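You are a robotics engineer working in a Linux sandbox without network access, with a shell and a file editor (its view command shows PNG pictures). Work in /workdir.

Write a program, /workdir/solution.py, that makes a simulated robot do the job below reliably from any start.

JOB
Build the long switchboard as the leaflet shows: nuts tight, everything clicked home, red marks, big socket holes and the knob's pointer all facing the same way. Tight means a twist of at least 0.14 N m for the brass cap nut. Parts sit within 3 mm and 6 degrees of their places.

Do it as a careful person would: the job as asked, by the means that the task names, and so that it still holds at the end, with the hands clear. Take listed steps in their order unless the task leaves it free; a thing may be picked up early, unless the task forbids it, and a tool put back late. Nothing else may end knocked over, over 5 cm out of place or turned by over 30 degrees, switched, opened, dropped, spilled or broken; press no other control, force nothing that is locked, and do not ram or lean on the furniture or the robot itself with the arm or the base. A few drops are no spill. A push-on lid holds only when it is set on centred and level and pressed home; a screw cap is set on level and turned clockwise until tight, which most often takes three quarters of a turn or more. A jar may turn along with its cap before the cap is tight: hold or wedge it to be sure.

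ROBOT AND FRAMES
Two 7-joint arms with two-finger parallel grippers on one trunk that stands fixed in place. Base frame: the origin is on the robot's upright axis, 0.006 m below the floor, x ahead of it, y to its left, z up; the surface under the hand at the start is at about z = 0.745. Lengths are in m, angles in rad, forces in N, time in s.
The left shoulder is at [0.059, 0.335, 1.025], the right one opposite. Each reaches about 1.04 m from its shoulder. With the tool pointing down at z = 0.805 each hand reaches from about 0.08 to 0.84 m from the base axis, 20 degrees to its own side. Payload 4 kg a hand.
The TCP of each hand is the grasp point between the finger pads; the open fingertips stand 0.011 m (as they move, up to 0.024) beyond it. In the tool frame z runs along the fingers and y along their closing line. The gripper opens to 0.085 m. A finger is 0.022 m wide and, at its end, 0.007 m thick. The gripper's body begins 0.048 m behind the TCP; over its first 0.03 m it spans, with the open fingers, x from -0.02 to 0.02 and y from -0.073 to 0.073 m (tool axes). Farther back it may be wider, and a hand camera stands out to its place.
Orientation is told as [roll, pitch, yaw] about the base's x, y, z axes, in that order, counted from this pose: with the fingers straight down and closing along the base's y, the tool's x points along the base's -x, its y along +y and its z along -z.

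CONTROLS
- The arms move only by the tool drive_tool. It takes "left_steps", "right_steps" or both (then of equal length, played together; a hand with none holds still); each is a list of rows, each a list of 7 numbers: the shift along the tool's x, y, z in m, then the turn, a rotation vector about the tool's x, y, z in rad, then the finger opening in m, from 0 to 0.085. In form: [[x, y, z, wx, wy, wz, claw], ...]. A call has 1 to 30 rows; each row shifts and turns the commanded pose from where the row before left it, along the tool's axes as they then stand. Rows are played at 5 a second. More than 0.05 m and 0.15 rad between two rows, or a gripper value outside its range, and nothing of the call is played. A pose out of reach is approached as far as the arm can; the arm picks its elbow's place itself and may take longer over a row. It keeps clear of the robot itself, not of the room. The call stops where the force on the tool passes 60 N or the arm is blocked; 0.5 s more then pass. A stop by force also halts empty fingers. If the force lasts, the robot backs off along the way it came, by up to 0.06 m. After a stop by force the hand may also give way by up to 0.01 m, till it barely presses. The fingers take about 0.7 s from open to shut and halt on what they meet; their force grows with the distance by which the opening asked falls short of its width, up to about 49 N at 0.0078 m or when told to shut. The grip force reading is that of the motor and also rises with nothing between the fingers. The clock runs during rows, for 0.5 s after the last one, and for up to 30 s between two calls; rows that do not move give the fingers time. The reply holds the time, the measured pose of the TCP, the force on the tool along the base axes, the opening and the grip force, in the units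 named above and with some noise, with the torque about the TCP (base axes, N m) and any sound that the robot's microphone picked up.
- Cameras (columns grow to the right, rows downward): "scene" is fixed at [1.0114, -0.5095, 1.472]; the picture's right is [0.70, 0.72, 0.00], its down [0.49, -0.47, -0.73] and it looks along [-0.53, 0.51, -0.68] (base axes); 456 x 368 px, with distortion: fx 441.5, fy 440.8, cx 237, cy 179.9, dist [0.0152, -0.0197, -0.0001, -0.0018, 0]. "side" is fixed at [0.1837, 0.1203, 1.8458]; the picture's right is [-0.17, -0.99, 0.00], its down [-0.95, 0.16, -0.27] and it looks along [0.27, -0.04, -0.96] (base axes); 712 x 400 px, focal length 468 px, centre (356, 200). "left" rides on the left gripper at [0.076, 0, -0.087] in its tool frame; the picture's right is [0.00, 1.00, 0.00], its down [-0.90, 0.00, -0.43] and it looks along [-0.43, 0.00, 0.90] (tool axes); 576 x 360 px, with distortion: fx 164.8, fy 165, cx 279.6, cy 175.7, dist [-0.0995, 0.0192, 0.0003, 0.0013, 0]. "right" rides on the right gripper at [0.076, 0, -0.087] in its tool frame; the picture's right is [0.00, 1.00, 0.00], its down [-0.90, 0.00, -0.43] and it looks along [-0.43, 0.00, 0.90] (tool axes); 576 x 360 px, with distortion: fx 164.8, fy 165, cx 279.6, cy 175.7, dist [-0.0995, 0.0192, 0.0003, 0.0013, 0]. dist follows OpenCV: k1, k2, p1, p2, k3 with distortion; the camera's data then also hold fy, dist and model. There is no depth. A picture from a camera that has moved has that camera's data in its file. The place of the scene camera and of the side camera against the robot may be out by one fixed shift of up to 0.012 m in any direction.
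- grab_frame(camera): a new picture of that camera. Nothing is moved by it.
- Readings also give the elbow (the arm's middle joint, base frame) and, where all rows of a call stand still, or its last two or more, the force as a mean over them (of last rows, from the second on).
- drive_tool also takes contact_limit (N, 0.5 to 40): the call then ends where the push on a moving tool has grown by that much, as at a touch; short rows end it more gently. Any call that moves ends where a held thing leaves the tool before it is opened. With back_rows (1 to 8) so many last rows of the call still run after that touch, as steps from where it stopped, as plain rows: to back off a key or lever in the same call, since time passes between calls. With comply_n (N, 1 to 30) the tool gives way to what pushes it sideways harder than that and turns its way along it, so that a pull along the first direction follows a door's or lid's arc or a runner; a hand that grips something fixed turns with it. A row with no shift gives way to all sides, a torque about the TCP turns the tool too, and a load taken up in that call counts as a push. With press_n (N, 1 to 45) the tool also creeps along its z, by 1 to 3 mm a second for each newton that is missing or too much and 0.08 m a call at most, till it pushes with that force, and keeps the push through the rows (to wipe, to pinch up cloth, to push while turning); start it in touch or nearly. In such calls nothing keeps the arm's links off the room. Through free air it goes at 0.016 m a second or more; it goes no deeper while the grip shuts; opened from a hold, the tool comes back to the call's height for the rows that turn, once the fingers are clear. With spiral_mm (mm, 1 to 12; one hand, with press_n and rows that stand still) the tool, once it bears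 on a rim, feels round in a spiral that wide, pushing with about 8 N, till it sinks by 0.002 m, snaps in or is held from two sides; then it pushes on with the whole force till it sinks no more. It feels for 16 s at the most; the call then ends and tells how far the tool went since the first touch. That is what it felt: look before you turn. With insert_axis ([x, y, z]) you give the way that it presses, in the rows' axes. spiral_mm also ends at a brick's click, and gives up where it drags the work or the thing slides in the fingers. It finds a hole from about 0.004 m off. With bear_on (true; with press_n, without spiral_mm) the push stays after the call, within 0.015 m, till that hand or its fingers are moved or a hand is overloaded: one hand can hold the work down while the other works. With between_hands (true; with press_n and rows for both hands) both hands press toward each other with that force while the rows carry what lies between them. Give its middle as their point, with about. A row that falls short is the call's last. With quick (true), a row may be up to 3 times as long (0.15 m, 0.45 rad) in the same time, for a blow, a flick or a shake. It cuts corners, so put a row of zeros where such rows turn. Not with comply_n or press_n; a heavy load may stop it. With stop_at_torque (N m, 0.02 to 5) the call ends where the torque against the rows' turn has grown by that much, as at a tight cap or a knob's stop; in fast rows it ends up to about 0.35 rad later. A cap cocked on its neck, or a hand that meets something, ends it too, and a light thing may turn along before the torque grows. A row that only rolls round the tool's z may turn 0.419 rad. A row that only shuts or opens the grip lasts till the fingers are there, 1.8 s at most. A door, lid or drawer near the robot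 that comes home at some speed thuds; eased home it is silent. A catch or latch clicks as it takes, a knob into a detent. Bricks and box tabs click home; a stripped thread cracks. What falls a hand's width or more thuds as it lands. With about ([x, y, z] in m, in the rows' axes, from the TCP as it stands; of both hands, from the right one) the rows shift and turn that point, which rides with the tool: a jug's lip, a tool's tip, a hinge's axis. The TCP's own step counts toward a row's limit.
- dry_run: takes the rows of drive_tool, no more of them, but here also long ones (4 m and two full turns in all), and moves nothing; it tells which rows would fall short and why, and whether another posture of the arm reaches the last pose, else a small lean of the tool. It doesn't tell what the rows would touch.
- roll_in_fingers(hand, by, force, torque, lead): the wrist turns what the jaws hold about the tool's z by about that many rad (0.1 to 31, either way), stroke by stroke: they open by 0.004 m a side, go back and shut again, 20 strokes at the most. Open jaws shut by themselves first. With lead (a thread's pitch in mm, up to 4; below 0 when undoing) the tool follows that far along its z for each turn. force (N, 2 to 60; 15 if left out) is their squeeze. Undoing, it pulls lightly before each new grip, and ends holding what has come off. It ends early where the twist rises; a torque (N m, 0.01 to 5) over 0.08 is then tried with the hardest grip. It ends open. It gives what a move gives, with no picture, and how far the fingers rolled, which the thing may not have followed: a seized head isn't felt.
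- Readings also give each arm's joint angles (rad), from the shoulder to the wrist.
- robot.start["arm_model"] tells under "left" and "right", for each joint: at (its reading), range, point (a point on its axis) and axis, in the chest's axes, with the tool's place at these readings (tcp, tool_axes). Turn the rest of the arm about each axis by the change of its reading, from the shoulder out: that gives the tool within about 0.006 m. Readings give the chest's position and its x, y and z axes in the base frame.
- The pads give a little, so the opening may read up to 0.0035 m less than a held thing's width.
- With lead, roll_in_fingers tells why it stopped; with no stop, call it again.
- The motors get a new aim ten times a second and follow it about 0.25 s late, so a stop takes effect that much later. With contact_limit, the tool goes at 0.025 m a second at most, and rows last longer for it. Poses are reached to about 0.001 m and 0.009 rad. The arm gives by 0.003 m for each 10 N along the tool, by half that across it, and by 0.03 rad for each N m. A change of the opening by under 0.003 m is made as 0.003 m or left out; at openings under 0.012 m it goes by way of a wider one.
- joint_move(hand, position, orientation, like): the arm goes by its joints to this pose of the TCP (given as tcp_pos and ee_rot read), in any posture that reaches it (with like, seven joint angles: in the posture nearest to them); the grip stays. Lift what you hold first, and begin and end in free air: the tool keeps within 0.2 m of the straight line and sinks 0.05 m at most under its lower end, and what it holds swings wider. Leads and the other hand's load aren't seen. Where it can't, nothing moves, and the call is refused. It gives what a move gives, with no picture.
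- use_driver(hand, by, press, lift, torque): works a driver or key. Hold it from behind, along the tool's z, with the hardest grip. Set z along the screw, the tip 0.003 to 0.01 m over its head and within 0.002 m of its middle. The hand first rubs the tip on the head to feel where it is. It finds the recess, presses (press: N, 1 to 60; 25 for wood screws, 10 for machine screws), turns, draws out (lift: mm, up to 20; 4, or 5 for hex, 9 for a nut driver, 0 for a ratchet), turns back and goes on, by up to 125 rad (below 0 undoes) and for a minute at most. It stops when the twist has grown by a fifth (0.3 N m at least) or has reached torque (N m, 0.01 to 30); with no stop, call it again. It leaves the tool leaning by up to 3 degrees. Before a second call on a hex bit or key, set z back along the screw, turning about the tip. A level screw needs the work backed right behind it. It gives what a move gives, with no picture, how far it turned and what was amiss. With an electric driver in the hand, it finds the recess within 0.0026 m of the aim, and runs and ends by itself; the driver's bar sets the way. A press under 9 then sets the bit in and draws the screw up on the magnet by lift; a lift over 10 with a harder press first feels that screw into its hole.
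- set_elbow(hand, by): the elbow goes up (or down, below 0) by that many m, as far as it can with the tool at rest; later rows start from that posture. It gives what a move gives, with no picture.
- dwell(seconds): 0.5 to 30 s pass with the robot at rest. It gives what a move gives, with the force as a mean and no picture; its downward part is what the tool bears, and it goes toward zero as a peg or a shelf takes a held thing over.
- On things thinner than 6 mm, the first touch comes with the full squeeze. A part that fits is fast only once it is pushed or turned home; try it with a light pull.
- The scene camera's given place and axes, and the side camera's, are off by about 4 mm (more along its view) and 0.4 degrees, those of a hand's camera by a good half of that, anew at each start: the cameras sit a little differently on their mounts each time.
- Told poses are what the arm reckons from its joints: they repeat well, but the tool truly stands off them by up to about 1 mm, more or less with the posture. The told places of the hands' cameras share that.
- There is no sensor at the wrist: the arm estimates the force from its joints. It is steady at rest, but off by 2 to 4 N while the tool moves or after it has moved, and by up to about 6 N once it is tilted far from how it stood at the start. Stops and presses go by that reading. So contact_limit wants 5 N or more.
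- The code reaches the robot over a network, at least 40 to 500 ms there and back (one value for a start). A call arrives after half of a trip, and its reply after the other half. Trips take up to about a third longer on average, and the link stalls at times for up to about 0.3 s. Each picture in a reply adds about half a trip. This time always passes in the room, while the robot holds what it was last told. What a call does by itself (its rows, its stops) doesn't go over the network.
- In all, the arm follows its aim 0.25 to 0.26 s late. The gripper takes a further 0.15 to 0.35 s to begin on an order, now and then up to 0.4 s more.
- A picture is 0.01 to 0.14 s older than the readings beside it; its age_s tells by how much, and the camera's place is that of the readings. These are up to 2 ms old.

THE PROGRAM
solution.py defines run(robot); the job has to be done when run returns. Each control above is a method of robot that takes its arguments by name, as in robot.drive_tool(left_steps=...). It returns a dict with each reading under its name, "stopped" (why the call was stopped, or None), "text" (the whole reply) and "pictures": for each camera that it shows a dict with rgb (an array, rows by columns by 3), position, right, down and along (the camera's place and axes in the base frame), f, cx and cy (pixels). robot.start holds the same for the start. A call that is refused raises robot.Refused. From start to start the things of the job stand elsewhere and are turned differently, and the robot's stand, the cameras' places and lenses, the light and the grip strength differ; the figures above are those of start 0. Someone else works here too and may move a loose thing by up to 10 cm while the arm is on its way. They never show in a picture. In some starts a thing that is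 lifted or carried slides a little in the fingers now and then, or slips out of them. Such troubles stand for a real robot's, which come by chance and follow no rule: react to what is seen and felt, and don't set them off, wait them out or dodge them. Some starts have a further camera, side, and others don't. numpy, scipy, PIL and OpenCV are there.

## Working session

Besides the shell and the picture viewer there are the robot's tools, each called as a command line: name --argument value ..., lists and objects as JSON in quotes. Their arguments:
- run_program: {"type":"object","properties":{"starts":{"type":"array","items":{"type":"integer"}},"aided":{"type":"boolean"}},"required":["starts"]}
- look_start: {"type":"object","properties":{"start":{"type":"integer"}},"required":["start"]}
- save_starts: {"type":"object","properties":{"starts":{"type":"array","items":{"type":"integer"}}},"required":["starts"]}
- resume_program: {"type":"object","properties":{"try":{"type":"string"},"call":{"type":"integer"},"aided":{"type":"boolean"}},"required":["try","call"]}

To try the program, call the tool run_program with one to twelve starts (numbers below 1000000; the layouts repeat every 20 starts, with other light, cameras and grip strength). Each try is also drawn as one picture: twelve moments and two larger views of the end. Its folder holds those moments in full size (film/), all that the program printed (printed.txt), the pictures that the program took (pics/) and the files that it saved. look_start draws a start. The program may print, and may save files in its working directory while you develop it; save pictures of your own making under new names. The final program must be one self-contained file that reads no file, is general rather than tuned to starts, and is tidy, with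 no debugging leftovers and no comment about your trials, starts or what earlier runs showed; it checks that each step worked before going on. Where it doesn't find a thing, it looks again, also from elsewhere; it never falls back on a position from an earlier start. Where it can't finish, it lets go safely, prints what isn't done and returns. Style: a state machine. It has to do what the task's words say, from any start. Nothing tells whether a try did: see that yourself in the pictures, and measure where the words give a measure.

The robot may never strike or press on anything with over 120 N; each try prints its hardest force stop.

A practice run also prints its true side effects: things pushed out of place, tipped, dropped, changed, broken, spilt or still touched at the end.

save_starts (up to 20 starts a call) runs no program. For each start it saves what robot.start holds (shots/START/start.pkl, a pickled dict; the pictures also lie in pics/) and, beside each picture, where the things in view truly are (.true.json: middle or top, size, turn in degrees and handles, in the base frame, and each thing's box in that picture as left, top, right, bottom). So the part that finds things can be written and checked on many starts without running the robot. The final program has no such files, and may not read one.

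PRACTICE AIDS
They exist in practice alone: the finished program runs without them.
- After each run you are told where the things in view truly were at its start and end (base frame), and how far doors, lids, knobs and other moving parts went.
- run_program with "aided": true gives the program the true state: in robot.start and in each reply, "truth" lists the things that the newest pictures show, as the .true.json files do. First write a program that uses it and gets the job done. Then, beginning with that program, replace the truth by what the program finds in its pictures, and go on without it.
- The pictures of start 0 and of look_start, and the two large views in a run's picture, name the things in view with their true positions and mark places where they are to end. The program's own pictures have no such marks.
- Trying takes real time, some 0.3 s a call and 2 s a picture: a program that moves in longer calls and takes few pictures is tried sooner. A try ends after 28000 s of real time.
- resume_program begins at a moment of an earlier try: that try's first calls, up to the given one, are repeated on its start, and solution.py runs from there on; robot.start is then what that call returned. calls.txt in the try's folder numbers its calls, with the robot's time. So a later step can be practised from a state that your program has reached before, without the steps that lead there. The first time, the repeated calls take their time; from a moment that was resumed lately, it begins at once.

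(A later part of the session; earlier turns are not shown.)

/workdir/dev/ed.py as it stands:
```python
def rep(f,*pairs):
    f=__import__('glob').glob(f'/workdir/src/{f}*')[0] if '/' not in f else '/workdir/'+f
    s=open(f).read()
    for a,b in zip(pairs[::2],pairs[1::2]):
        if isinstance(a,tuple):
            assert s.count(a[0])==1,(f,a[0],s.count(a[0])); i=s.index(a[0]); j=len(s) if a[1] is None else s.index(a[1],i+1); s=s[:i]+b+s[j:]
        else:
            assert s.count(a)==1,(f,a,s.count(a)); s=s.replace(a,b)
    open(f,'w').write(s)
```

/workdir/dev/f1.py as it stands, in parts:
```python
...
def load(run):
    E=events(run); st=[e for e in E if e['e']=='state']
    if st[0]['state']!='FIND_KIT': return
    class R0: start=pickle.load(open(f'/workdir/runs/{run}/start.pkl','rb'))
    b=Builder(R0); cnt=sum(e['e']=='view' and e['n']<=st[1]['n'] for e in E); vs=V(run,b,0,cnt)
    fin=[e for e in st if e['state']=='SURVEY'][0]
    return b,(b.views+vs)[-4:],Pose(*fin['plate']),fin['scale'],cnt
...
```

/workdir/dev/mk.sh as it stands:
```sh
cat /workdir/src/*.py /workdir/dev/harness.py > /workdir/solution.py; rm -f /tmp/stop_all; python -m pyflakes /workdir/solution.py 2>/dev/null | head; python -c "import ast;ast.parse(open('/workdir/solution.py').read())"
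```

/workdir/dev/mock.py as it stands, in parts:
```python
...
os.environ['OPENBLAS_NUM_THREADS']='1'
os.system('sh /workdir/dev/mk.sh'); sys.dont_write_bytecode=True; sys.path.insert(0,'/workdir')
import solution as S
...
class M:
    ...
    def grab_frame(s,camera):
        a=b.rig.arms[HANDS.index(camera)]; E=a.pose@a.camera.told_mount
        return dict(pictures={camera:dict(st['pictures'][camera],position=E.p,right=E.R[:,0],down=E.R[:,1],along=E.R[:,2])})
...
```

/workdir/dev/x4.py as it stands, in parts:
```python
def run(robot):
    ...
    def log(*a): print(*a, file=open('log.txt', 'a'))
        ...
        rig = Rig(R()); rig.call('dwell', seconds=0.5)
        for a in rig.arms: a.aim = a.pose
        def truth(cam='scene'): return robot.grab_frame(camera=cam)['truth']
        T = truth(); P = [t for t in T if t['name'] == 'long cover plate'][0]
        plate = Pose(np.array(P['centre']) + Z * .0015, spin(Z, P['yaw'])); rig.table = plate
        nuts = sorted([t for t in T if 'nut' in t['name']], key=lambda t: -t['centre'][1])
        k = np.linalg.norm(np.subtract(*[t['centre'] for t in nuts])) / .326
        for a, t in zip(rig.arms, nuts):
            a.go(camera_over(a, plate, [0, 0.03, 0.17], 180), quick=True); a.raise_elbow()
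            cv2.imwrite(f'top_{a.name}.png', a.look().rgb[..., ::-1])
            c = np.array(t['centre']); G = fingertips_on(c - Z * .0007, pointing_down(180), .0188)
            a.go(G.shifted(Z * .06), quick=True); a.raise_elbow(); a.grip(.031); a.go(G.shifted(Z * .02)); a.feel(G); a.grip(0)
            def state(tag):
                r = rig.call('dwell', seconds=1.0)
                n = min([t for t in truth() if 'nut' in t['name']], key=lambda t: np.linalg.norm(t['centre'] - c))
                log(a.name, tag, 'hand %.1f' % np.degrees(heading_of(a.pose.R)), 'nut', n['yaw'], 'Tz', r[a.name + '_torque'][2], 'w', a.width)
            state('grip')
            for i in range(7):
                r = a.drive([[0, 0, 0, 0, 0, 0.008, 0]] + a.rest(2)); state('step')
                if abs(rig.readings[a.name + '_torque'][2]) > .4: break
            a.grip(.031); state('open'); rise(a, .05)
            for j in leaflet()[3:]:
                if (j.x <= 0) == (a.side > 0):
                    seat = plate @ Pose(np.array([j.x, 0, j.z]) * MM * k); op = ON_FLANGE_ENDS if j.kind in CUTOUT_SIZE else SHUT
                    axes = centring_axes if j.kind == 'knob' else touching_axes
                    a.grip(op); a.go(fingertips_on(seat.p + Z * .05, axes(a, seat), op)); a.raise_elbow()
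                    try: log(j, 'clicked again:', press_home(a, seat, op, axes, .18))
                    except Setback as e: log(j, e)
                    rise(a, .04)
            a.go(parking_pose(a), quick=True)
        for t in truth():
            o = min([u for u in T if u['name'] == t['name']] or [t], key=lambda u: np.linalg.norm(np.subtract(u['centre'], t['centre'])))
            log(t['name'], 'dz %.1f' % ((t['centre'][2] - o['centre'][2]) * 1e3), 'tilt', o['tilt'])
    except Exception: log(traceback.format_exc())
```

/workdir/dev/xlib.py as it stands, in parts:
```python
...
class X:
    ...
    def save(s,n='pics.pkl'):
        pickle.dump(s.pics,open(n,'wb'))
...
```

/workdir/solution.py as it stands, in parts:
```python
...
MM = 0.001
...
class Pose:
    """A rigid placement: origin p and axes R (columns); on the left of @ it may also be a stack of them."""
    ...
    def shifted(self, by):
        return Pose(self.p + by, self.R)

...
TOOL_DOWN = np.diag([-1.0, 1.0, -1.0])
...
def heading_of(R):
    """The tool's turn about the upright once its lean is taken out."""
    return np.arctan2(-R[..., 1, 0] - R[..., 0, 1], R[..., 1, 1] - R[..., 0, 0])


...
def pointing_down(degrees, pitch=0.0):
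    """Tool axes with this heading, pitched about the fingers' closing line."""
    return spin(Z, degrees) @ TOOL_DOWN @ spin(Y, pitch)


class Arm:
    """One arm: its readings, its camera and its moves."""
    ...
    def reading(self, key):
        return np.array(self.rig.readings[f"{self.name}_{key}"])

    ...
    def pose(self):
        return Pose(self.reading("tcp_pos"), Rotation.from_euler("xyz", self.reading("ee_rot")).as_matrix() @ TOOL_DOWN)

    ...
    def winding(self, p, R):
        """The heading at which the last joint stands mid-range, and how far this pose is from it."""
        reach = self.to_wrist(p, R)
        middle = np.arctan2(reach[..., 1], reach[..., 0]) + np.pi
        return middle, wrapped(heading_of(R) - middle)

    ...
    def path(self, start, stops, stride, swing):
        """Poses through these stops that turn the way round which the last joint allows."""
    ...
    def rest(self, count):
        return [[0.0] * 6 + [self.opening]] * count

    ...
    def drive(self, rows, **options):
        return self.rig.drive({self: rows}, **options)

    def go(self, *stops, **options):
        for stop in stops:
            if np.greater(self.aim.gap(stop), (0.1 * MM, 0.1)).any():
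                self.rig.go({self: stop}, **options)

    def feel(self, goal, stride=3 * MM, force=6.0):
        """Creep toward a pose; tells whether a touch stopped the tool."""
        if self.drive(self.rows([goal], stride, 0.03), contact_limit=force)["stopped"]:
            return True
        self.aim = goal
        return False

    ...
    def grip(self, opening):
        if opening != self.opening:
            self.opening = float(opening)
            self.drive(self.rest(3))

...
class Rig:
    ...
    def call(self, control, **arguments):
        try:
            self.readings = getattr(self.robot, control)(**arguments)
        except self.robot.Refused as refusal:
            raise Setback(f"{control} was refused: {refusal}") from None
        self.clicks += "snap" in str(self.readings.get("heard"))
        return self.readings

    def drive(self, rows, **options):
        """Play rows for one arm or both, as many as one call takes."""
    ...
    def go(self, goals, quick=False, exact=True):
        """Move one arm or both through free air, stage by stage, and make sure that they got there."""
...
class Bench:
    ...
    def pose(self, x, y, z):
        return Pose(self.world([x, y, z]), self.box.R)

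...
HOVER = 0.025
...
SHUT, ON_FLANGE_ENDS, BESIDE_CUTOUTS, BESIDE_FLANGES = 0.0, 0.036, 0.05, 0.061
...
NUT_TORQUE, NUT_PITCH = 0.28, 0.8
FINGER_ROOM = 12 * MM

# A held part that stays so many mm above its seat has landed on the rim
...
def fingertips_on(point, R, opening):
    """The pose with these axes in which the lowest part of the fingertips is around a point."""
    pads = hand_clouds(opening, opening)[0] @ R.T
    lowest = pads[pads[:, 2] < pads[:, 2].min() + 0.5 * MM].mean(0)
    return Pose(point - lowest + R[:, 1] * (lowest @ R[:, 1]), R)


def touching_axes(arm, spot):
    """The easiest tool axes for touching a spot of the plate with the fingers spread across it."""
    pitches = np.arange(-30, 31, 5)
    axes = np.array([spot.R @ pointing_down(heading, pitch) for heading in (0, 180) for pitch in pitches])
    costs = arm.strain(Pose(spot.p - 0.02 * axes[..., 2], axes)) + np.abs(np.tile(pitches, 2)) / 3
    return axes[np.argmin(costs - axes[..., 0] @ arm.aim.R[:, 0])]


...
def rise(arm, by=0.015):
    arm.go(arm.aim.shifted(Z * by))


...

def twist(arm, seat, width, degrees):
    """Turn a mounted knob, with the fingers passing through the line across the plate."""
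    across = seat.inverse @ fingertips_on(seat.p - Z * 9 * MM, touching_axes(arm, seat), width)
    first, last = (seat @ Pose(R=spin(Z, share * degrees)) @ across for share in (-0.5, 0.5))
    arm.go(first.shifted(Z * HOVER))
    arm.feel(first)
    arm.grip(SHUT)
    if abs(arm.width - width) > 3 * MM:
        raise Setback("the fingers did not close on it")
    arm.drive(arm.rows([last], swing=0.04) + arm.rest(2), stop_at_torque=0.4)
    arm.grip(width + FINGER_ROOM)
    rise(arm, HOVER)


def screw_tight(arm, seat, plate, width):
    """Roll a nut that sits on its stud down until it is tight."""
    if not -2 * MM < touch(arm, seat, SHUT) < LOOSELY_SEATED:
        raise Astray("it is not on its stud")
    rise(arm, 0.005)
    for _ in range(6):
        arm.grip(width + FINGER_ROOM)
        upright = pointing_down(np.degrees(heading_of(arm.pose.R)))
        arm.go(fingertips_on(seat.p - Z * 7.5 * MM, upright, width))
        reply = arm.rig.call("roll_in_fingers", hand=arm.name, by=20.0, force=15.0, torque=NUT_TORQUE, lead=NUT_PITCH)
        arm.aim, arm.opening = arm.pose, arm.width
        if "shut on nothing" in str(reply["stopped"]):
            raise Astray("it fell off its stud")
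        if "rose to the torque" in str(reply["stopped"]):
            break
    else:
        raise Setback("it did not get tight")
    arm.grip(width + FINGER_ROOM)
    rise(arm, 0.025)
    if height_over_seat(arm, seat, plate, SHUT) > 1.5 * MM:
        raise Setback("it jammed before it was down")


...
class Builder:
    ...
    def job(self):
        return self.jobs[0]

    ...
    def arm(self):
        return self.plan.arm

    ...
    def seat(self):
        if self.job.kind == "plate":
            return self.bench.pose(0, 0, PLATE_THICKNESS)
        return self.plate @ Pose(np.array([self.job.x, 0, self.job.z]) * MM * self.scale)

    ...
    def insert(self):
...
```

View /workdir/runs/033_start62/top_left.png

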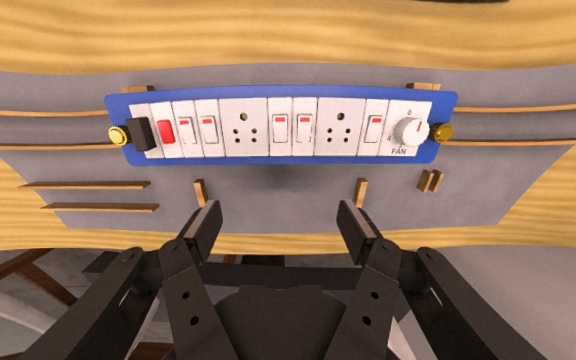

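```bash
cd /workdir && python - <<'EOF'
import sys; sys.path.insert(0,'/workdir/dev')
from ed import rep
rep('dev/x4.py',("            a.go(camera_over","            c = np.array"),"","pointing_down(180), .0188)","touching_axes(a, Pose(c, plate.R)), .0188)",
("            def state(tag):","            a.go(parking_pose"),'''            def state(tag):
                tz = [rig.call('dwell', seconds=0.6)[a.name + '_torque'][2] for _ in range(3)]
                n = min([t for t in truth() if 'nut' in t['name']], key=lambda t: np.linalg.norm(t['centre'] - c))
                log(a.name[0], tag, 'hand %.1f' % np.degrees(heading_of(a.pose.R)), 'nut', n['yaw'], 'Tz', tz, 'w', a.width)
            state('grip')
            for i in range(12):
                a.drive([[0, 0, 0, 0, 0, 0.008 if i < 6 else 0.03, 0]] + a.rest(2)); state('step')
            a.grip(.031); state('open'); rise(a, .06); state('up')
''',("        for t in truth():\n","    except Exception"),"")
EOF
cat src/*.py dev/x4.py > solution.py
```

```text
(no output)
```

resume_program --try "031_start62" --call 719 --aided true

```text
start 62: the program ran to its end; ended at 1500 s after 167 calls; force stops 0; side effects: none; picture: runs/034_start62/film.png
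truly, at the start (base frame, m): long cover plate middle [0.442, -0.035, 0.77], turned -86.0 degrees; brass cap nut middle [0.669, -0.278, 0.749], turned 149.0 degrees; brass cap nut middle [0.669, -0.341, 0.749], turned -121.0 degrees; clip-in socket middle [0.571, -0.26, 0.767], turned -86.0 degrees; clip-in socket middle [0.629, -0.436, 0.766], turned 166.0 degrees; clip-in switch middle [0.523, 0.366, 0.768], turned -86.0 degrees; clip-in switch middle [0.625, 0.254, 0.754], turned 82.0 degrees; clip-in switch middle [0.531, 0.257, 0.768], turned -86.0 degrees; clip-in switch middle [0.611, 0.32, 0.754], turned 108.0 degrees; clip-in switch middle [0.508, 0.434, 0.754], turned -12.0 degrees; fuse holder middle [0.348, 0.34, 0.765], turned -65.0 degrees; pilot lamp module middle [0.365, 0.268, 0.766], turned 164.0 degrees; fan speed module middle [0.524, -0.417, 0.771], turned -108.0 degrees; fuse carrier middle [0.359, -0.189, 0.749], turned -79.0 degrees; fan speed knob middle [0.483, -0.319, 0.762], turned -9.0 degrees; long varnished back box middle [0.553, -0.026, 0.784], turned -86.0 degrees
truly, at the end (base frame, m): long cover plate middle [0.554, -0.026, 0.802], turned -86.0 degrees; brass cap nut middle [0.541, 0.139, 0.81], turned -26.0 degrees; brass cap nut middle [0.565, -0.191, 0.81], turned 30.0 degrees; clip-in socket middle [0.558, -0.083, 0.798], turned -86.0 degrees; clip-in socket middle [0.551, 0.008, 0.798], turned -86.0 degrees; clip-in switch middle [0.56, -0.117, 0.799], turned -85.0 degrees; clip-in switch middle [0.547, 0.066, 0.799], turned -86.0 degrees; clip-in switch middle [0.555, -0.049, 0.799], turned -86.0 degrees; clip-in switch middle [0.549, 0.043, 0.799], turned -86.0 degrees; clip-in switch middle [0.554, -0.026, 0.799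], turned -85.0 degrees; fuse holder middle [0.543, 0.111, 0.798], turned -85.0 degrees; pilot lamp module middle [0.545, 0.088, 0.799], turned 96.0 degrees; fan speed module middle [0.563, -0.152, 0.804], turned -86.0 degrees; fuse carrier middle [0.543, 0.111, 0.808], turned 95.0 degrees; fan speed knob middle [0.563, -0.152, 0.817], turned -87.0 degrees; yellow link plug middle [0.5, 0.49, 0.747], turned 83.0 degrees
```

```bash
cd /workdir && cat src/*.py > solution.py && cmp solution.py /tmp/solution_v1.py && echo restored; cat $(ls -d runs/*_start62 | tail -1)/log.txt
```

```text
restored
l grip hand 94.5 nut -14.0 Tz [0.03, 0.01, 0.03] w 0.018
l step hand 93.8 nut -15.0 Tz [0.17, 0.13, 0.11] w 0.018
l step hand 93.5 nut -15.0 Tz [0.22, 0.17, 0.16] w 0.018
l step hand 93.2 nut -15.0 Tz [0.27, 0.2, 0.21] w 0.018
l step hand 92.4 nut -16.0 Tz [0.24, 0.19, 0.17] w 0.018
l step hand 92.1 nut -17.0 Tz [0.1, 0.09, 0.06] w 0.018
l step hand 91.8 nut -17.0 Tz [0.15, 0.09, 0.13] w 0.018
l step hand 90.1 nut -19.0 Tz [0.25, 0.22, 0.15] w 0.018
l step hand 88.1 nut -20.0 Tz [0.16, 0.16, 0.06] w 0.018
l step hand 86.4 nut -22.0 Tz [0.28, 0.25, 0.2] w 0.018
l step hand 84.6 nut -24.0 Tz [0.22, 0.19, 0.09] w 0.018
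l step hand 82.9 nut -25.0 Tz [0.25, 0.15, 0.12] w 0.018
l step hand 81.3 nut -26.0 Tz [0.23, 0.11, 0.07] w 0.018
l open hand 80.8 nut -26.0 Tz [-0.09, -0.08, -0.09] w 0.0312
l up hand 80.8 nut -26.0 Tz [-0.04, -0.05, -0.04] w 0.0312
r grip hand 93.9 nut 37.0 Tz [0.1, 0.11, 0.12] w 0.0188
r step hand 93.9 nut 37.0 Tz [0.13, 0.15, 0.15] w 0.0188
r step hand 93.4 nut 36.0 Tz [0.2, 0.15, 0.14] w 0.0188
r step hand 92.9 nut 36.0 Tz [0.25, 0.18, 0.16] w 0.0188
r step hand 92.4 nut 35.0 Tz [0.27, 0.19, 0.16] w 0.0188
r step hand 91.9 nut 35.0 Tz [0.29, 0.24, 0.17] w 0.0188
r step hand 91.4 nut 35.0 Tz [0.29, 0.21, 0.17] w 0.0188
r step hand 89.7 nut 33.0 Tz [0.3, 0.22, 0.2] w 0.0188
r step hand 87.9 nut 32.0 Tz [0.39, 0.32, 0.29] w 0.0188
r step hand 86.4 nut 32.0 Tz [0.37, 0.3, 0.26] w 0.0188
r step hand 84.6 nut 31.0 Tz [0.35, 0.3, 0.26] w 0.0188
r step hand 82.7 nut 31.0 Tz [0.33, 0.29, 0.27] w 0.0188
r step hand 81.0 nut 30.0 Tz [0.36, 0.32, 0.29] w 0.0188
r open hand 81.0 nut 30.0 Tz [0.11, 0.11, 0.11] w 0.0308
r up hand 81.0 nut 30.0 Tz [0.01, 0.01, 0.01] w 0.0308
```

```bash
cd /workdir
cat > dev/x5.py <<'EOF'


_st=screw_tight
def screw_tight(a,seat,plate,width):
    _st(a,seat,plate,width); out=[]
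    def nut():
        for cam in (a.name,'scene'):
            T=[t for t in _S.r.grab_frame(camera=cam)['truth'] if 'nut' in t['name'] and np.linalg.norm(t['centre']-seat.p)<.02]
            if T: return T[0]['yaw']
        return np.nan
    def note(tag): out.append((tag,np.degrees(heading_of(a.pose.R)),nut(),a.reading('torque')[2],*a.reading('ft_force'),float(a.reading('grip_force'))))
    mid=np.degrees(a.winding(seat.p,TOOL_DOWN)[0])
    G=fingertips_on(seat.p-Z*7.5*MM,pointing_down(mid-20),width); a.grip(width+.012); a.go(G.shifted(Z*.04)); a.go(G); note(0); a.grip(0); note(1)
    for tag,count,step in ((2,10,-10),(3,30,6)):
        for i in range(count):
            a.drive([[0,0,0,0,0,float(np.radians(step/2)),0]]*2); note(tag)
    a.grip(width+.012); note(4); rise(a,.05); note(5)
    np.save('curve%d.npy'%(_S.b.job.x>0),out)
EOF
echo '{"drop":{},"until":"socket"}' > dev/cfg.json; sh dev/mk.sh; cat dev/x5.py >> solution.py; grep -h 'roll' runs/025_start4[135]/log.txt | cut -c1-100 | tr '\n' '|'; grep -h roll_ runs/025_start41/calls.log | cut -c1-150
```

```text
   roll 17 |   roll 18 |   roll 7 the twist at the wrist rose to the torque asked for|   roll 15 |   roll 18 |   roll 10 the twist at the wrist rose to the torque asked for|   roll 17 |   roll 14 the twist at the wrist rose to the torque asked for|   roll 15 |   roll 16 the twist at the wrist rose to the torque asked for|   roll 17 |   roll 18 |   roll 2 the twist at the wrist rose to the torque asked for|   roll 15 |   roll 18 |   roll 4 the twist at the wrist rose to the torque asked for|139 331.0 roll_ r 0 {'by': 20.0, 'force': 15.0, 'torque': 0.28, 'lead': 0.8} [ 558.8 -105.1  828. ] [0.7 0.  4.9] w 0.0269 F [-1.7, -1.4, 0.4] q [0.80
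143 408.6 roll_ r 0 {'by': 20.0, 'force': 15.0, 'torque': 0.28, 'lead': 0.8} [ 558.4 -105.5  828.9] [-0.7 -0.3 54.6] w 0.0259 F [-0.3, -1.8, 1.2] q [0
146 453.4 roll_ r 0 {'by': 20.0, 'force': 15.0, 'torque': 0.28, 'lead': 0.8} [ 558.8 -105.4  829. ] [-0.3 -0.2 49.7] w 0.0259 F [-0.4, -0.8, 0.4] q [0
219 656.8 roll_ l 0 {'by': 20.0, 'force': 15.0, 'torque': 0.28, 'lead': 0.8} [530.1 208.3 829.8] [ -0.5  -0.7 -45.4] w 0.0282 F [0.6, -1.2, 2.9] q [-0
223 734.6 roll_ l 0 {'by': 20.0, 'force': 15.0, 'torque': 0.28, 'lead': 0.8} [530.9 207.3 828.6] [ 0.1 -0.9  4.4] w 0.0282 F [0.7, 0.4, 0.4] q [-0.213
226 802.3 roll_ l 0 {'by': 20.0, 'force': 15.0, 'torque': 0.28, 'lead': 0.8} [530.4 207.1 830.7] [  0.1  -0.3 135. ] w 0.0282 F [-1.8, 0.5, -0.1] q [0
```

run_program --starts '[60,62,63,67,71]' --aided true

```text
start 60: the program ran to its end; ended at 841 s after 422 calls; force stops 0; side effects: none; picture: runs/035_start60/film.png
truly, at the start (base frame, m): long cover plate middle [0.468, 0.011, 0.772], turned -85.0 degrees; brass cap nut middle [0.427, -0.356, 0.764], turned -80.0 degrees; brass cap nut middle [0.498, -0.259, 0.764], turned -59.0 degrees; clip-in socket middle [0.596, -0.209, 0.769], turned -85.0 degrees; clip-in socket middle [0.684, -0.248, 0.756], turned -88.0 degrees; clip-in switch middle [0.643, 0.301, 0.757], turned 118.0 degrees; clip-in switch middle [0.634, 0.397, 0.757], turned -106.0 degrees; clip-in switch middle [0.553, 0.297, 0.771], turned -85.0 degrees; clip-in switch middle [0.558, 0.244, 0.771], turned -85.0 degrees; clip-in switch middle [0.38, 0.179, 0.769], turned -159.0 degrees; fuse holder middle [0.42, 0.473, 0.756], turned 136.0 degrees; pilot lamp module middle [0.486, 0.415, 0.769], turned 87.0 degrees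; fan speed module middle [0.487, -0.427, 0.768], turned -84.0 degrees; fuse carrier middle [0.367, 0.062, 0.756], turned -160.0 degrees; fan speed knob middle [0.385, -0.267, 0.753], turned 111.0 degrees; long varnished back box middle [0.577, 0.02, 0.786], turned -85.0 degrees
truly, at the end (base frame, m): long cover plate middle [0.577, 0.019, 0.804], turned -85.0 degrees; brass cap nut middle [0.564, 0.181, 0.812], turned -105.0 degrees; brass cap nut middle [0.59, -0.142, 0.812], turned -122.0 degrees; clip-in socket middle [0.596, -0.209, 0.769], turned -85.0 degrees; clip-in socket middle [0.684, -0.248, 0.756], turned -88.0 degrees; clip-in switch middle [0.643, 0.301, 0.757], turned 118.0 degrees; clip-in switch middle [0.634, 0.397, 0.757], turned -106.0 degrees; clip-in switch middle [0.553, 0.297, 0.771], turned -85.0 degrees; clip-in switch middle [0.558, 0.244, 0.771], turned -85.0 degrees; clip-in switch middle [0.38, 0.179, 0.769], turned -159.0 degrees; fuse holder middle [0.42, 0.473, 0.756], turned 136.0 degrees; pilot lamp module middle [0.487, 0.415, 0.769], turned 87.0 degrees; fan speed module middle [0.487, -0.428, 0.767], turned -85.0 degrees; fuse carrier middle [0.367, 0.066, 0.752], turned -158.0 degrees; fan speed knob middle [0.385, -0.267, 0.753], turned 111.0 degrees; long varnished back box middle [0.577, 0.02, 0.786], turned -85.0 degrees

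start 62: the program ran to its end; ended at 726 s after 395 calls; force stops 0; side effects: none; picture: runs/035_start62/film.png
truly, at the start (base frame, m): long cover plate middle [0.442, -0.035, 0.77], turned -86.0 degrees; brass cap nut middle [0.669, -0.278, 0.749], turned 149.0 degrees; brass cap nut middle [0.669, -0.341, 0.749], turned -121.0 degrees; clip-in socket middle [0.571, -0.26, 0.767], turned -86.0 degrees; clip-in socket middle [0.629, -0.436, 0.766], turned 166.0 degrees; clip-in switch middle [0.523, 0.366, 0.768], turned -86.0 degrees; clip-in switch middle [0.625, 0.254, 0.754], turned 82.0 degrees; clip-in switch middle [0.531, 0.257, 0.768], turned -86.0 degrees; clip-in switch middle [0.611, 0.32, 0.754], turned 108.0 degrees; clip-in switch middle [0.508, 0.434, 0.754], turned -12.0 degrees; fuse holder middle [0.348, 0.34, 0.765], turned -65.0 degrees; pilot lamp module middle [0.365, 0.268, 0.766], turned 164.0 degrees; fan speed module middle [0.524, -0.417, 0.771], turned -108.0 degrees; fuse carrier middle [0.359, -0.189, 0.749], turned -79.0 degrees; fan speed knob middle [0.483, -0.319, 0.762], turned -9.0 degrees; long varnished back box middle [0.553, -0.026, 0.784], turned -86.0 degrees
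truly, at the end (base frame, m): long cover plate middle [0.553, -0.027, 0.802], turned -86.0 degrees; brass cap nut middle [0.541, 0.139, 0.81], turned -30.0 degrees; brass cap nut middle [0.565, -0.191, 0.81], turned 1.0 degrees; clip-in socket middle [0.571, -0.26, 0.767], turned -86.0 degrees; clip-in socket middle [0.629, -0.436, 0.766], turned 166.0 degrees; clip-in switch middle [0.523, 0.366, 0.768], turned -86.0 degrees; clip-in switch middle [0.625, 0.254, 0.754], turned 82.0 degrees; clip-in switch middle [0.531, 0.257, 0.768], turned -86.0 degrees; clip-in switch middle [0.611, 0.32, 0.754], turned 108.0 degrees; clip-in switch middle [0.508, 0.434, 0.754], turned -12.0 degrees; fuse holder middle [0.348, 0.34, 0.765], turned -65.0 degrees; pilot lamp module middle [0.365, 0.268, 0.766], turned 164.0 degrees; fan speed module middle [0.524, -0.417, 0.771], turned -108.0 degrees; fuse carrier middle [0.359, -0.189, 0.749], turned -79.0 degrees; fan speed knob middle [0.483, -0.319, 0.762], turned -9.0 degrees; long varnished back box middle [0.553, -0.026, 0.784], turned -86.0 degrees

start 63: the program ran to its end; ended at 872 s after 454 calls; force stops 0; side effects: none; picture: runs/035_start63/film.png
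truly, at the start (base frame, m): long cover plate middle [0.393, 0.05, 0.771], turned -88.0 degrees; brass cap nut middle [0.302, -0.331, 0.752], turned 56.0 degrees; brass cap nut middle [0.365, -0.303, 0.763], turned -136.0 degrees; clip-in socket middle [0.504, -0.166, 0.768], turned -88.0 degrees; clip-in socket middle [0.587, -0.341, 0.761], turned 104.0 degrees; clip-in switch middle [0.485, 0.421, 0.769], turned -88.0 degrees; clip-in switch middle [0.528, 0.386, 0.768], turned -109.0 degrees; clip-in switch middle [0.578, 0.296, 0.754], turned 27.0 degrees; clip-in switch middle [0.49, 0.267, 0.769], turned -88.0 degrees; clip-in switch middle [0.565, 0.483, 0.756], turned -14.0 degrees; fuse holder middle [0.504, 0.513, 0.755], turned -166.0 degrees; pilot lamp module middle [0.297, 0.22, 0.756], turned 162.0 degrees; fan speed module middle [0.416, -0.368, 0.761], turned -2.0 degrees; fuse carrier middle [0.29, -0.034, 0.752], turned 144.0 degrees; fan speed knob middle [0.421, -0.3, 0.764], turned -63.0 degrees; long varnished back box middle [0.497, 0.053, 0.784], turned -88.0 degrees
truly, at the end (base frame, m): long cover plate middle [0.497, 0.054, 0.801], turned -88.0 degrees; brass cap nut middle [0.493, 0.209, 0.809], turned -138.0 degrees; brass cap nut middle [0.502, -0.101, 0.809], turned -118.0 degrees; clip-in socket middle [0.504, -0.166, 0.768], turned -88.0 degrees; clip-in socket middle [0.588, -0.341, 0.76], turned 102.0 degrees; clip-in switch middle [0.486, 0.421, 0.769], turned -88.0 degrees; clip-in switch middle [0.529, 0.386, 0.768], turned -108.0 degrees; clip-in switch middle [0.578, 0.296, 0.754], turned 27.0 degrees; clip-in switch middle [0.491, 0.268, 0.769], turned -88.0 degrees; clip-in switch middle [0.565, 0.483, 0.756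], turned -14.0 degrees; fuse holder middle [0.504, 0.513, 0.755], turned -166.0 degrees; pilot lamp module middle [0.297, 0.22, 0.756], turned 162.0 degrees; fan speed module middle [0.416, -0.368, 0.761], turned -2.0 degrees; fuse carrier middle [0.29, -0.034, 0.752], turned 144.0 degrees; fan speed knob middle [0.421, -0.3, 0.764], turned -63.0 degrees; long varnished back box middle [0.497, 0.054, 0.784], turned -88.0 degrees

start 67: the program ran to its end; ended at 736 s after 415 calls; force stops 0; side effects: none; picture: runs/035_start67/film.png
truly, at the start (base frame, m): long cover plate middle [0.516, 0.003, 0.768], turned -84.0 degrees; brass cap nut middle [0.485, -0.327, 0.759], turned 103.0 degrees; brass cap nut middle [0.453, -0.354, 0.748], turned 19.0 degrees; clip-in socket middle [0.651, -0.213, 0.765], turned -84.0 degrees; clip-in socket middle [0.742, -0.232, 0.751], turned 29.0 degrees; clip-in switch middle [0.582, 0.4, 0.766], turned -84.0 degrees; clip-in switch middle [0.675, 0.411, 0.752], turned 39.0 degrees; clip-in switch middle [0.594, 0.293, 0.766], turned -84.0 degrees; clip-in switch middle [0.697, 0.252, 0.75], turned -171.0 degrees; clip-in switch middle [0.415, 0.076, 0.752], turned 154.0 degrees; fuse holder middle [0.622, 0.481, 0.751], turned -121.0 degrees; pilot lamp module middle [0.436, 0.405, 0.765], turned -98.0 degrees; fan speed module middle [0.727, -0.421, 0.762], turned 87.0 degrees; fuse carrier middle [0.413, 0.005, 0.748], turned 20.0 degrees; fan speed knob middle [0.613, -0.402, 0.76], turned 116.0 degrees; switchboard kit board middle [0.565, 0.009, 0.755], turned -84.0 degrees
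truly, at the end (base frame, m): long cover plate middle [0.625, 0.015, 0.799], turned -84.0 degrees; brass cap nut middle [0.607, 0.177, 0.807], turned 127.0 degrees; brass cap nut middle [0.643, -0.146, 0.807], turned -20.0 degrees; clip-in socket middle [0.651, -0.213, 0.765], turned -84.0 degrees; clip-in socket middle [0.742, -0.232, 0.751], turned 29.0 degrees; clip-in switch middle [0.582, 0.4, 0.766], turned -84.0 degrees; clip-in switch middle [0.675, 0.411, 0.752], turned 39.0 degrees; clip-in switch middle [0.594, 0.293, 0.766], turned -84.0 degrees; clip-in switch middle [0.697, 0.252, 0.75], turned -171.0 degrees; clip-in switch middle [0.415, 0.076, 0.752], turned 154.0 degrees; fuse holder middle [0.622, 0.481, 0.751], turned -121.0 degrees; pilot lamp module middle [0.435, 0.405, 0.765], turned -98.0 degrees; fan speed module middle [0.727, -0.421, 0.762], turned 87.0 degrees; fuse carrier middle [0.413, 0.005, 0.748], turned 20.0 degrees; fan speed knob middle [0.613, -0.402, 0.76], turned 116.0 degrees; long varnished back box middle [0.625, 0.016, 0.782], turned -84.0 degrees

start 71: the program ran to its end; ended at 810 s after 424 calls; force stops 0; side effects: none; picture: runs/035_start71/film.png
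truly, at the start (base frame, m): long cover plate middle [0.579, 0.08, 0.767], turned -86.0 degrees; brass cap nut middle [0.764, -0.179, 0.759], turned 160.0 degrees; brass cap nut middle [0.657, -0.217, 0.759], turned -179.0 degrees; clip-in socket middle [0.701, -0.139, 0.765], turned -86.0 degrees; clip-in socket middle [0.545, -0.305, 0.763], turned 29.0 degrees; clip-in switch middle [0.662, 0.466, 0.766], turned -86.0 degrees; clip-in switch middle [0.669, 0.313, 0.766], turned -25.0 degrees; clip-in switch middle [0.666, 0.392, 0.766], turned 98.0 degrees; clip-in switch middle [0.751, 0.451, 0.75], turned 30.0 degrees; clip-in switch middle [0.496, 0.228, 0.764], turned 24.0 degrees; fuse holder middle [0.46, 0.433, 0.751], turned 53.0 degrees; pilot lamp module middle [0.538, 0.526, 0.753], turned 2.0 degrees; fan speed module middle [0.626, -0.301, 0.769], turned 39.0 degrees; fuse carrier middle [0.513, -0.049, 0.759], turned 134.0 degrees; fan speed knob middle [0.615, -0.186, 0.76], turned -175.0 degrees; switchboard kit board middle [0.627, 0.083, 0.755], turned -86.0 degrees
truly, at the end (base frame, m): long cover plate middle [0.687, 0.088, 0.798], turned -87.0 degrees; brass cap nut middle [0.677, 0.247, 0.806], turned 17.0 degrees; brass cap nut middle [0.696, -0.072, 0.806], turned -7.0 degrees; clip-in socket middle [0.701, -0.139, 0.765], turned -86.0 degrees; clip-in socket middle [0.545, -0.305, 0.763], turned 29.0 degrees; clip-in switch middle [0.663, 0.466, 0.766], turned -86.0 degrees; clip-in switch middle [0.67, 0.313, 0.766], turned -25.0 degrees; clip-in switch middle [0.667, 0.392, 0.766], turned 98.0 degrees; clip-in switch middle [0.751, 0.451, 0.75], turned 30.0 degrees; clip-in switch middle [0.496, 0.228, 0.764], turned 24.0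 degrees; fuse holder middle [0.46, 0.433, 0.751], turned 53.0 degrees; pilot lamp module middle [0.538, 0.526, 0.753], turned 2.0 degrees; fan speed module middle [0.626, -0.301, 0.769], turned 39.0 degrees; fuse carrier middle [0.513, -0.049, 0.759], turned 135.0 degrees; fan speed knob middle [0.615, -0.186, 0.76], turned -175.0 degrees; long varnished back box middle [0.687, 0.087, 0.781], turned -87.0 degrees
```

```bash
cd /workdir && cat src/*.py > solution.py; cat > dev/n1.py <<'EOF'
import numpy as np,glob,sys,cv2
ims=[]
for f in sorted(glob.glob(f'/workdir/runs/{sys.argv[1]}_start*/curve*.npy')):
    A=np.load(f); ok=np.isfinite(A[:,2]); A=A[ok]; nut=-(np.unwrap(A[:,2],period=360)-A[0,2]); hand=-(np.unwrap(A[:,1],period=360)-A[0,1])
    im=np.full((230,260,3),255,np.uint8); P=lambda a,t:(int(135+a*1.2),int(135-t*200))
    for t in (-.4,-.2,0,.14,.2,.4,.6): cv2.line(im,P(-120,t),P(120,t),(200,200,200) if t not in(0,.14) else (0,160,0) if t else (0,0,0))
    for a in range(-90,91,30): cv2.line(im,P(a,-1),P(a,1),(220,220,220) if a else (0,0,0))
    for r,n in zip(A,nut): cv2.circle(im,P(n,r[3]),2,{2:(255,0,0),3:(0,0,255)}.get(r[0],(0,0,0)),-1)
    cv2.putText(im,f[-18:-4]+' grip%.0f'%A[1,7],(2,12),0,.4,(0,0,0)); ims.append(im)
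    print(f[-18:-4],'nut min/max %.0f %.0f hand %.0f %.0f'%(nut.min(),nut.max(),hand.min(),hand.max()))
ims+=[0*ims[0]]*(-len(ims)%5)
cv2.imwrite('/tmp/a.png',np.vstack([np.hstack(ims[i:i+5]) for i in range(0,len(ims),5)]))
EOF
python dev/n1.py $(ls -d runs/*_start71 | tail -1 | cut -c6-8)
```

```text
start60/curve0 nut min/max -91 8 hand -100 80
start60/curve1 nut min/max -103 3 hand -100 80
start62/curve0 nut min/max -100 16 hand -100 80
start62/curve1 nut min/max -101 15 hand -100 80
start63/curve0 nut min/max -73 15 hand -100 80
start63/curve1 nut min/max -104 6 hand -100 80
start67/curve0 nut min/max -82 11 hand -100 80
start67/curve1 nut min/max -90 3 hand -100 80
start71/curve0 nut min/max -100 11 hand -100 80
start71/curve1 nut min/max -77 8 hand -100 80
```

View /tmp/a.png

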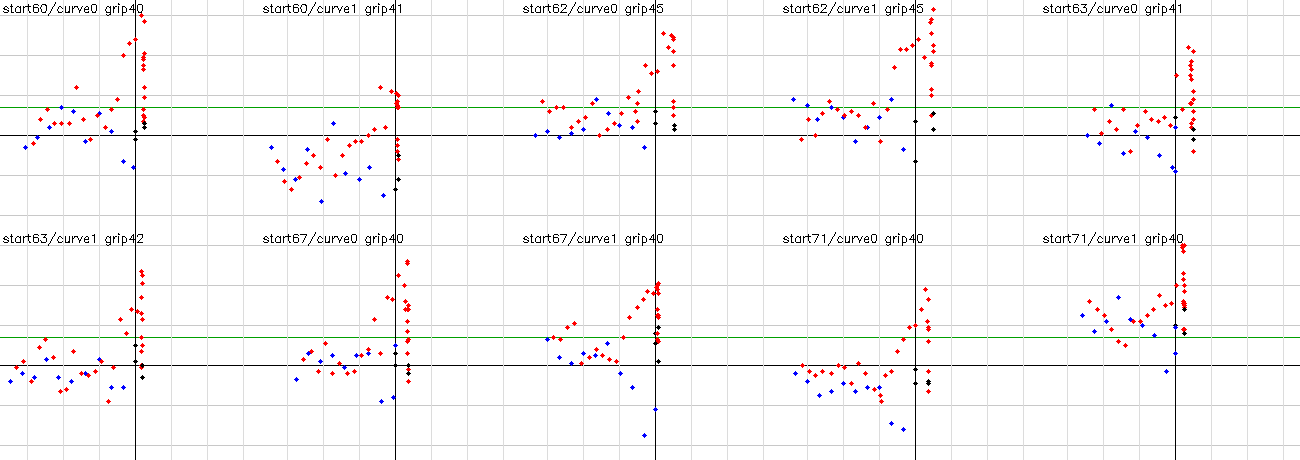

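```bash
cd /workdir && python - <<'EOF'
import numpy as np,glob
P=[];Q=[]
for f in sorted(glob.glob('/workdir/runs/035_start*/curve*.npy')):
    A=np.load(f); A=A[np.isfinite(A[:,2])]; nut=-(np.unwrap(A[:,2],period=360)-A[0,2]); hand=-(np.unwrap(A[:,1],period=360)-A[0,1])
    cw=A[:,0]==3; m=nut.max(); base=A[cw&(nut-m<-42)&(nut-m>-80),3].mean()
    P+=[(n-m,t-base) for n,t in zip(nut[cw],A[cw,3])]
    i=np.argmax(cw&(nut>m-45))
    print(f[-13:-4],'left at %d:'%-m,' '.join('%d:%.2f'%(n-m,t-base) for n,t in list(zip(nut,A[:,3]))[i:i+13]).replace('0.','.'))
P=np.array(P)
for a,b in ((-60,-45),(-45,-38),(-38,-32),(-32,-26),(-26,-20),(-20,-14),(-14,-9),(-9,-5),(-5,-2),(-2,1)):
    s=P[(P[:,0]>=a)&(P[:,0]<b)]; print(a,b,len(s),'%.2f +- %.2f'%(s[:,1].mean(),s[:,1].std()))
EOF
grep -h heard runs/035*/log.txt | sort | uniq -c
```

```text
60/curve0 left at -8: -39:.02 -33:-.04 -28:.05 -23:.10 -18:.32 -13:.38 -8:.40 -3:.52 -1:.25 -1:.31 -1:.27 -1:.05 -1:.02
60/curve1 left at -3: -41:.07 -36:.09 -31:.09 -25:.12 -20:.15 -15:.36 -11:.16 -6:.34 -2:.33 -2:.28 -1:.27 -1:.27 -1:.10
62/curve0 left at -16: -44:.04 -38:.12 -32:.04 -31:.09 -31:-.00 -30:.15 -24:.27 -19:.23 -14:.24 -9:.43 -5:.36 -2:.42 -1:.34
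62/curve1 left at -15: -44:-.11 -38:.05 -32:.26 -27:.35 -22:.35 -17:.37 -12:.40 -7:.31 -2:.48 -1:.50 -1:.43 -1:.28 -1:.12
63/curve0 left at -15: -40:.08 -35:.05 -29:.04 -24:.06 -19:.02 -14:.27 -9:.10 -4:.41 -2:.32 -2:.12 -2:.27 -1:.30 -1:.03
63/curve1 left at -6: -39:.01 -34:.06 -28:-.14 -24:.03 -18:.27 -13:.20 -9:.32 -4:.31 -1:.51 -1:.38 -1:.30 -1:.11 -1:.03
67/curve0 left at -11: -39:.05 -33:.08 -28:.23 -23:.06 -17:.34 -13:.33 -8:.45 -3:.40 -2:.28 -2:.32 -1:.28 -1:.12 -1:.17
67/curve1 left at -3: -41:-.07 -35:-.08 -29:.04 -24:.14 -18:.19 -13:.23 -9:.27 -4:.26 -2:.29 -1:.28 -1:.28 -1:.18 -1:.15
71/curve0 left at -11: -40:-.11 -39:-.14 -36:-.01 -31:.01 -26:.11 -21:.17 -16:.23 -11:.24 -6:.32 -2:.42 -1:.26 0:.16 0:.01
71/curve1 left at -8: -43:.01 -37:.01 -31:.04 -26:.07 -21:.14 -16:.09 -11:.10 -7:.19 -2:.38 -2:.39 -1:.36 -1:.22 -1:.10
-60 -45 23 -0.00 +- 0.07
-45 -38 15 -0.02 +- 0.07
-38 -32 10 0.03 +- 0.06
-32 -26 14 0.09 +- 0.12
-26 -20 12 0.14 +- 0.09
-20 -14 11 0.23 +- 0.11
-14 -9 10 0.26 +- 0.09
-9 -5 10 0.31 +- 0.10
-5 -2 6 0.38 +- 0.08
-2 1 124 0.22 +- 0.15
```

```bash
cd /workdir
python - <<'EOF'
import sys; sys.path.insert(0,'/workdir/dev')
from ed import rep
rep('60',('def twist(','    first, last'),'''def twist(arm, seat, width, degrees):
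    """Turn a mounted knob or nut, in a grip that slips at about twice the twist that a nut needs."""
    across = seat.inverse @ fingertips_on(seat.p - Z * TWISTING_DEPTH, touching_axes(arm, seat), width)
''','''    arm.feel(first)
    arm.grip(SHUT)''','''    arm.feel(first)
    arm.grip(width - TWISTING_SQUEEZE)''',', stop_at_torque=0.4)',')','seat.p - Z * 7.5 * MM','seat.p - Z * TWISTING_DEPTH',
'FINGER_ROOM = 12 * MM\n','FINGER_ROOM, TWISTING_DEPTH, TWISTING_SQUEEZE = 12 * MM, 7.5 * MM, 6 * MM\n',
'''    rise(arm, 0.025)
    if height_over''','''    rise(arm, HOVER)
    twist(arm, seat, width, -45)
    if height_over''','"""Roll a nut that sits on its stud down until it is tight."""','"""Roll a nut down its stud until the twist rises; as that reading is rough, turn on until the fingers slip."""')
rep('dev/x5.py','_st=screw_tight\n','''_st=screw_tight; _tw2=twist
def twist(a,seat,width,degrees):
    if _S.b.job.x>0: _tw2(a,seat,width,22)
    g=Arm.grip
    def g2(a,o): g(a,o); log('   grip',round(o,4),a.width,a.reading('grip_force'))
    Arm.grip=g2; _tw2(a,seat,width,degrees); Arm.grip=g
''','((2,10,-10),(3,30,6))','((2,7,-10),(3,20,6))')
EOF
sh dev/mk.sh; cat dev/x5.py >> solution.py
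```

```text
(no output)
```

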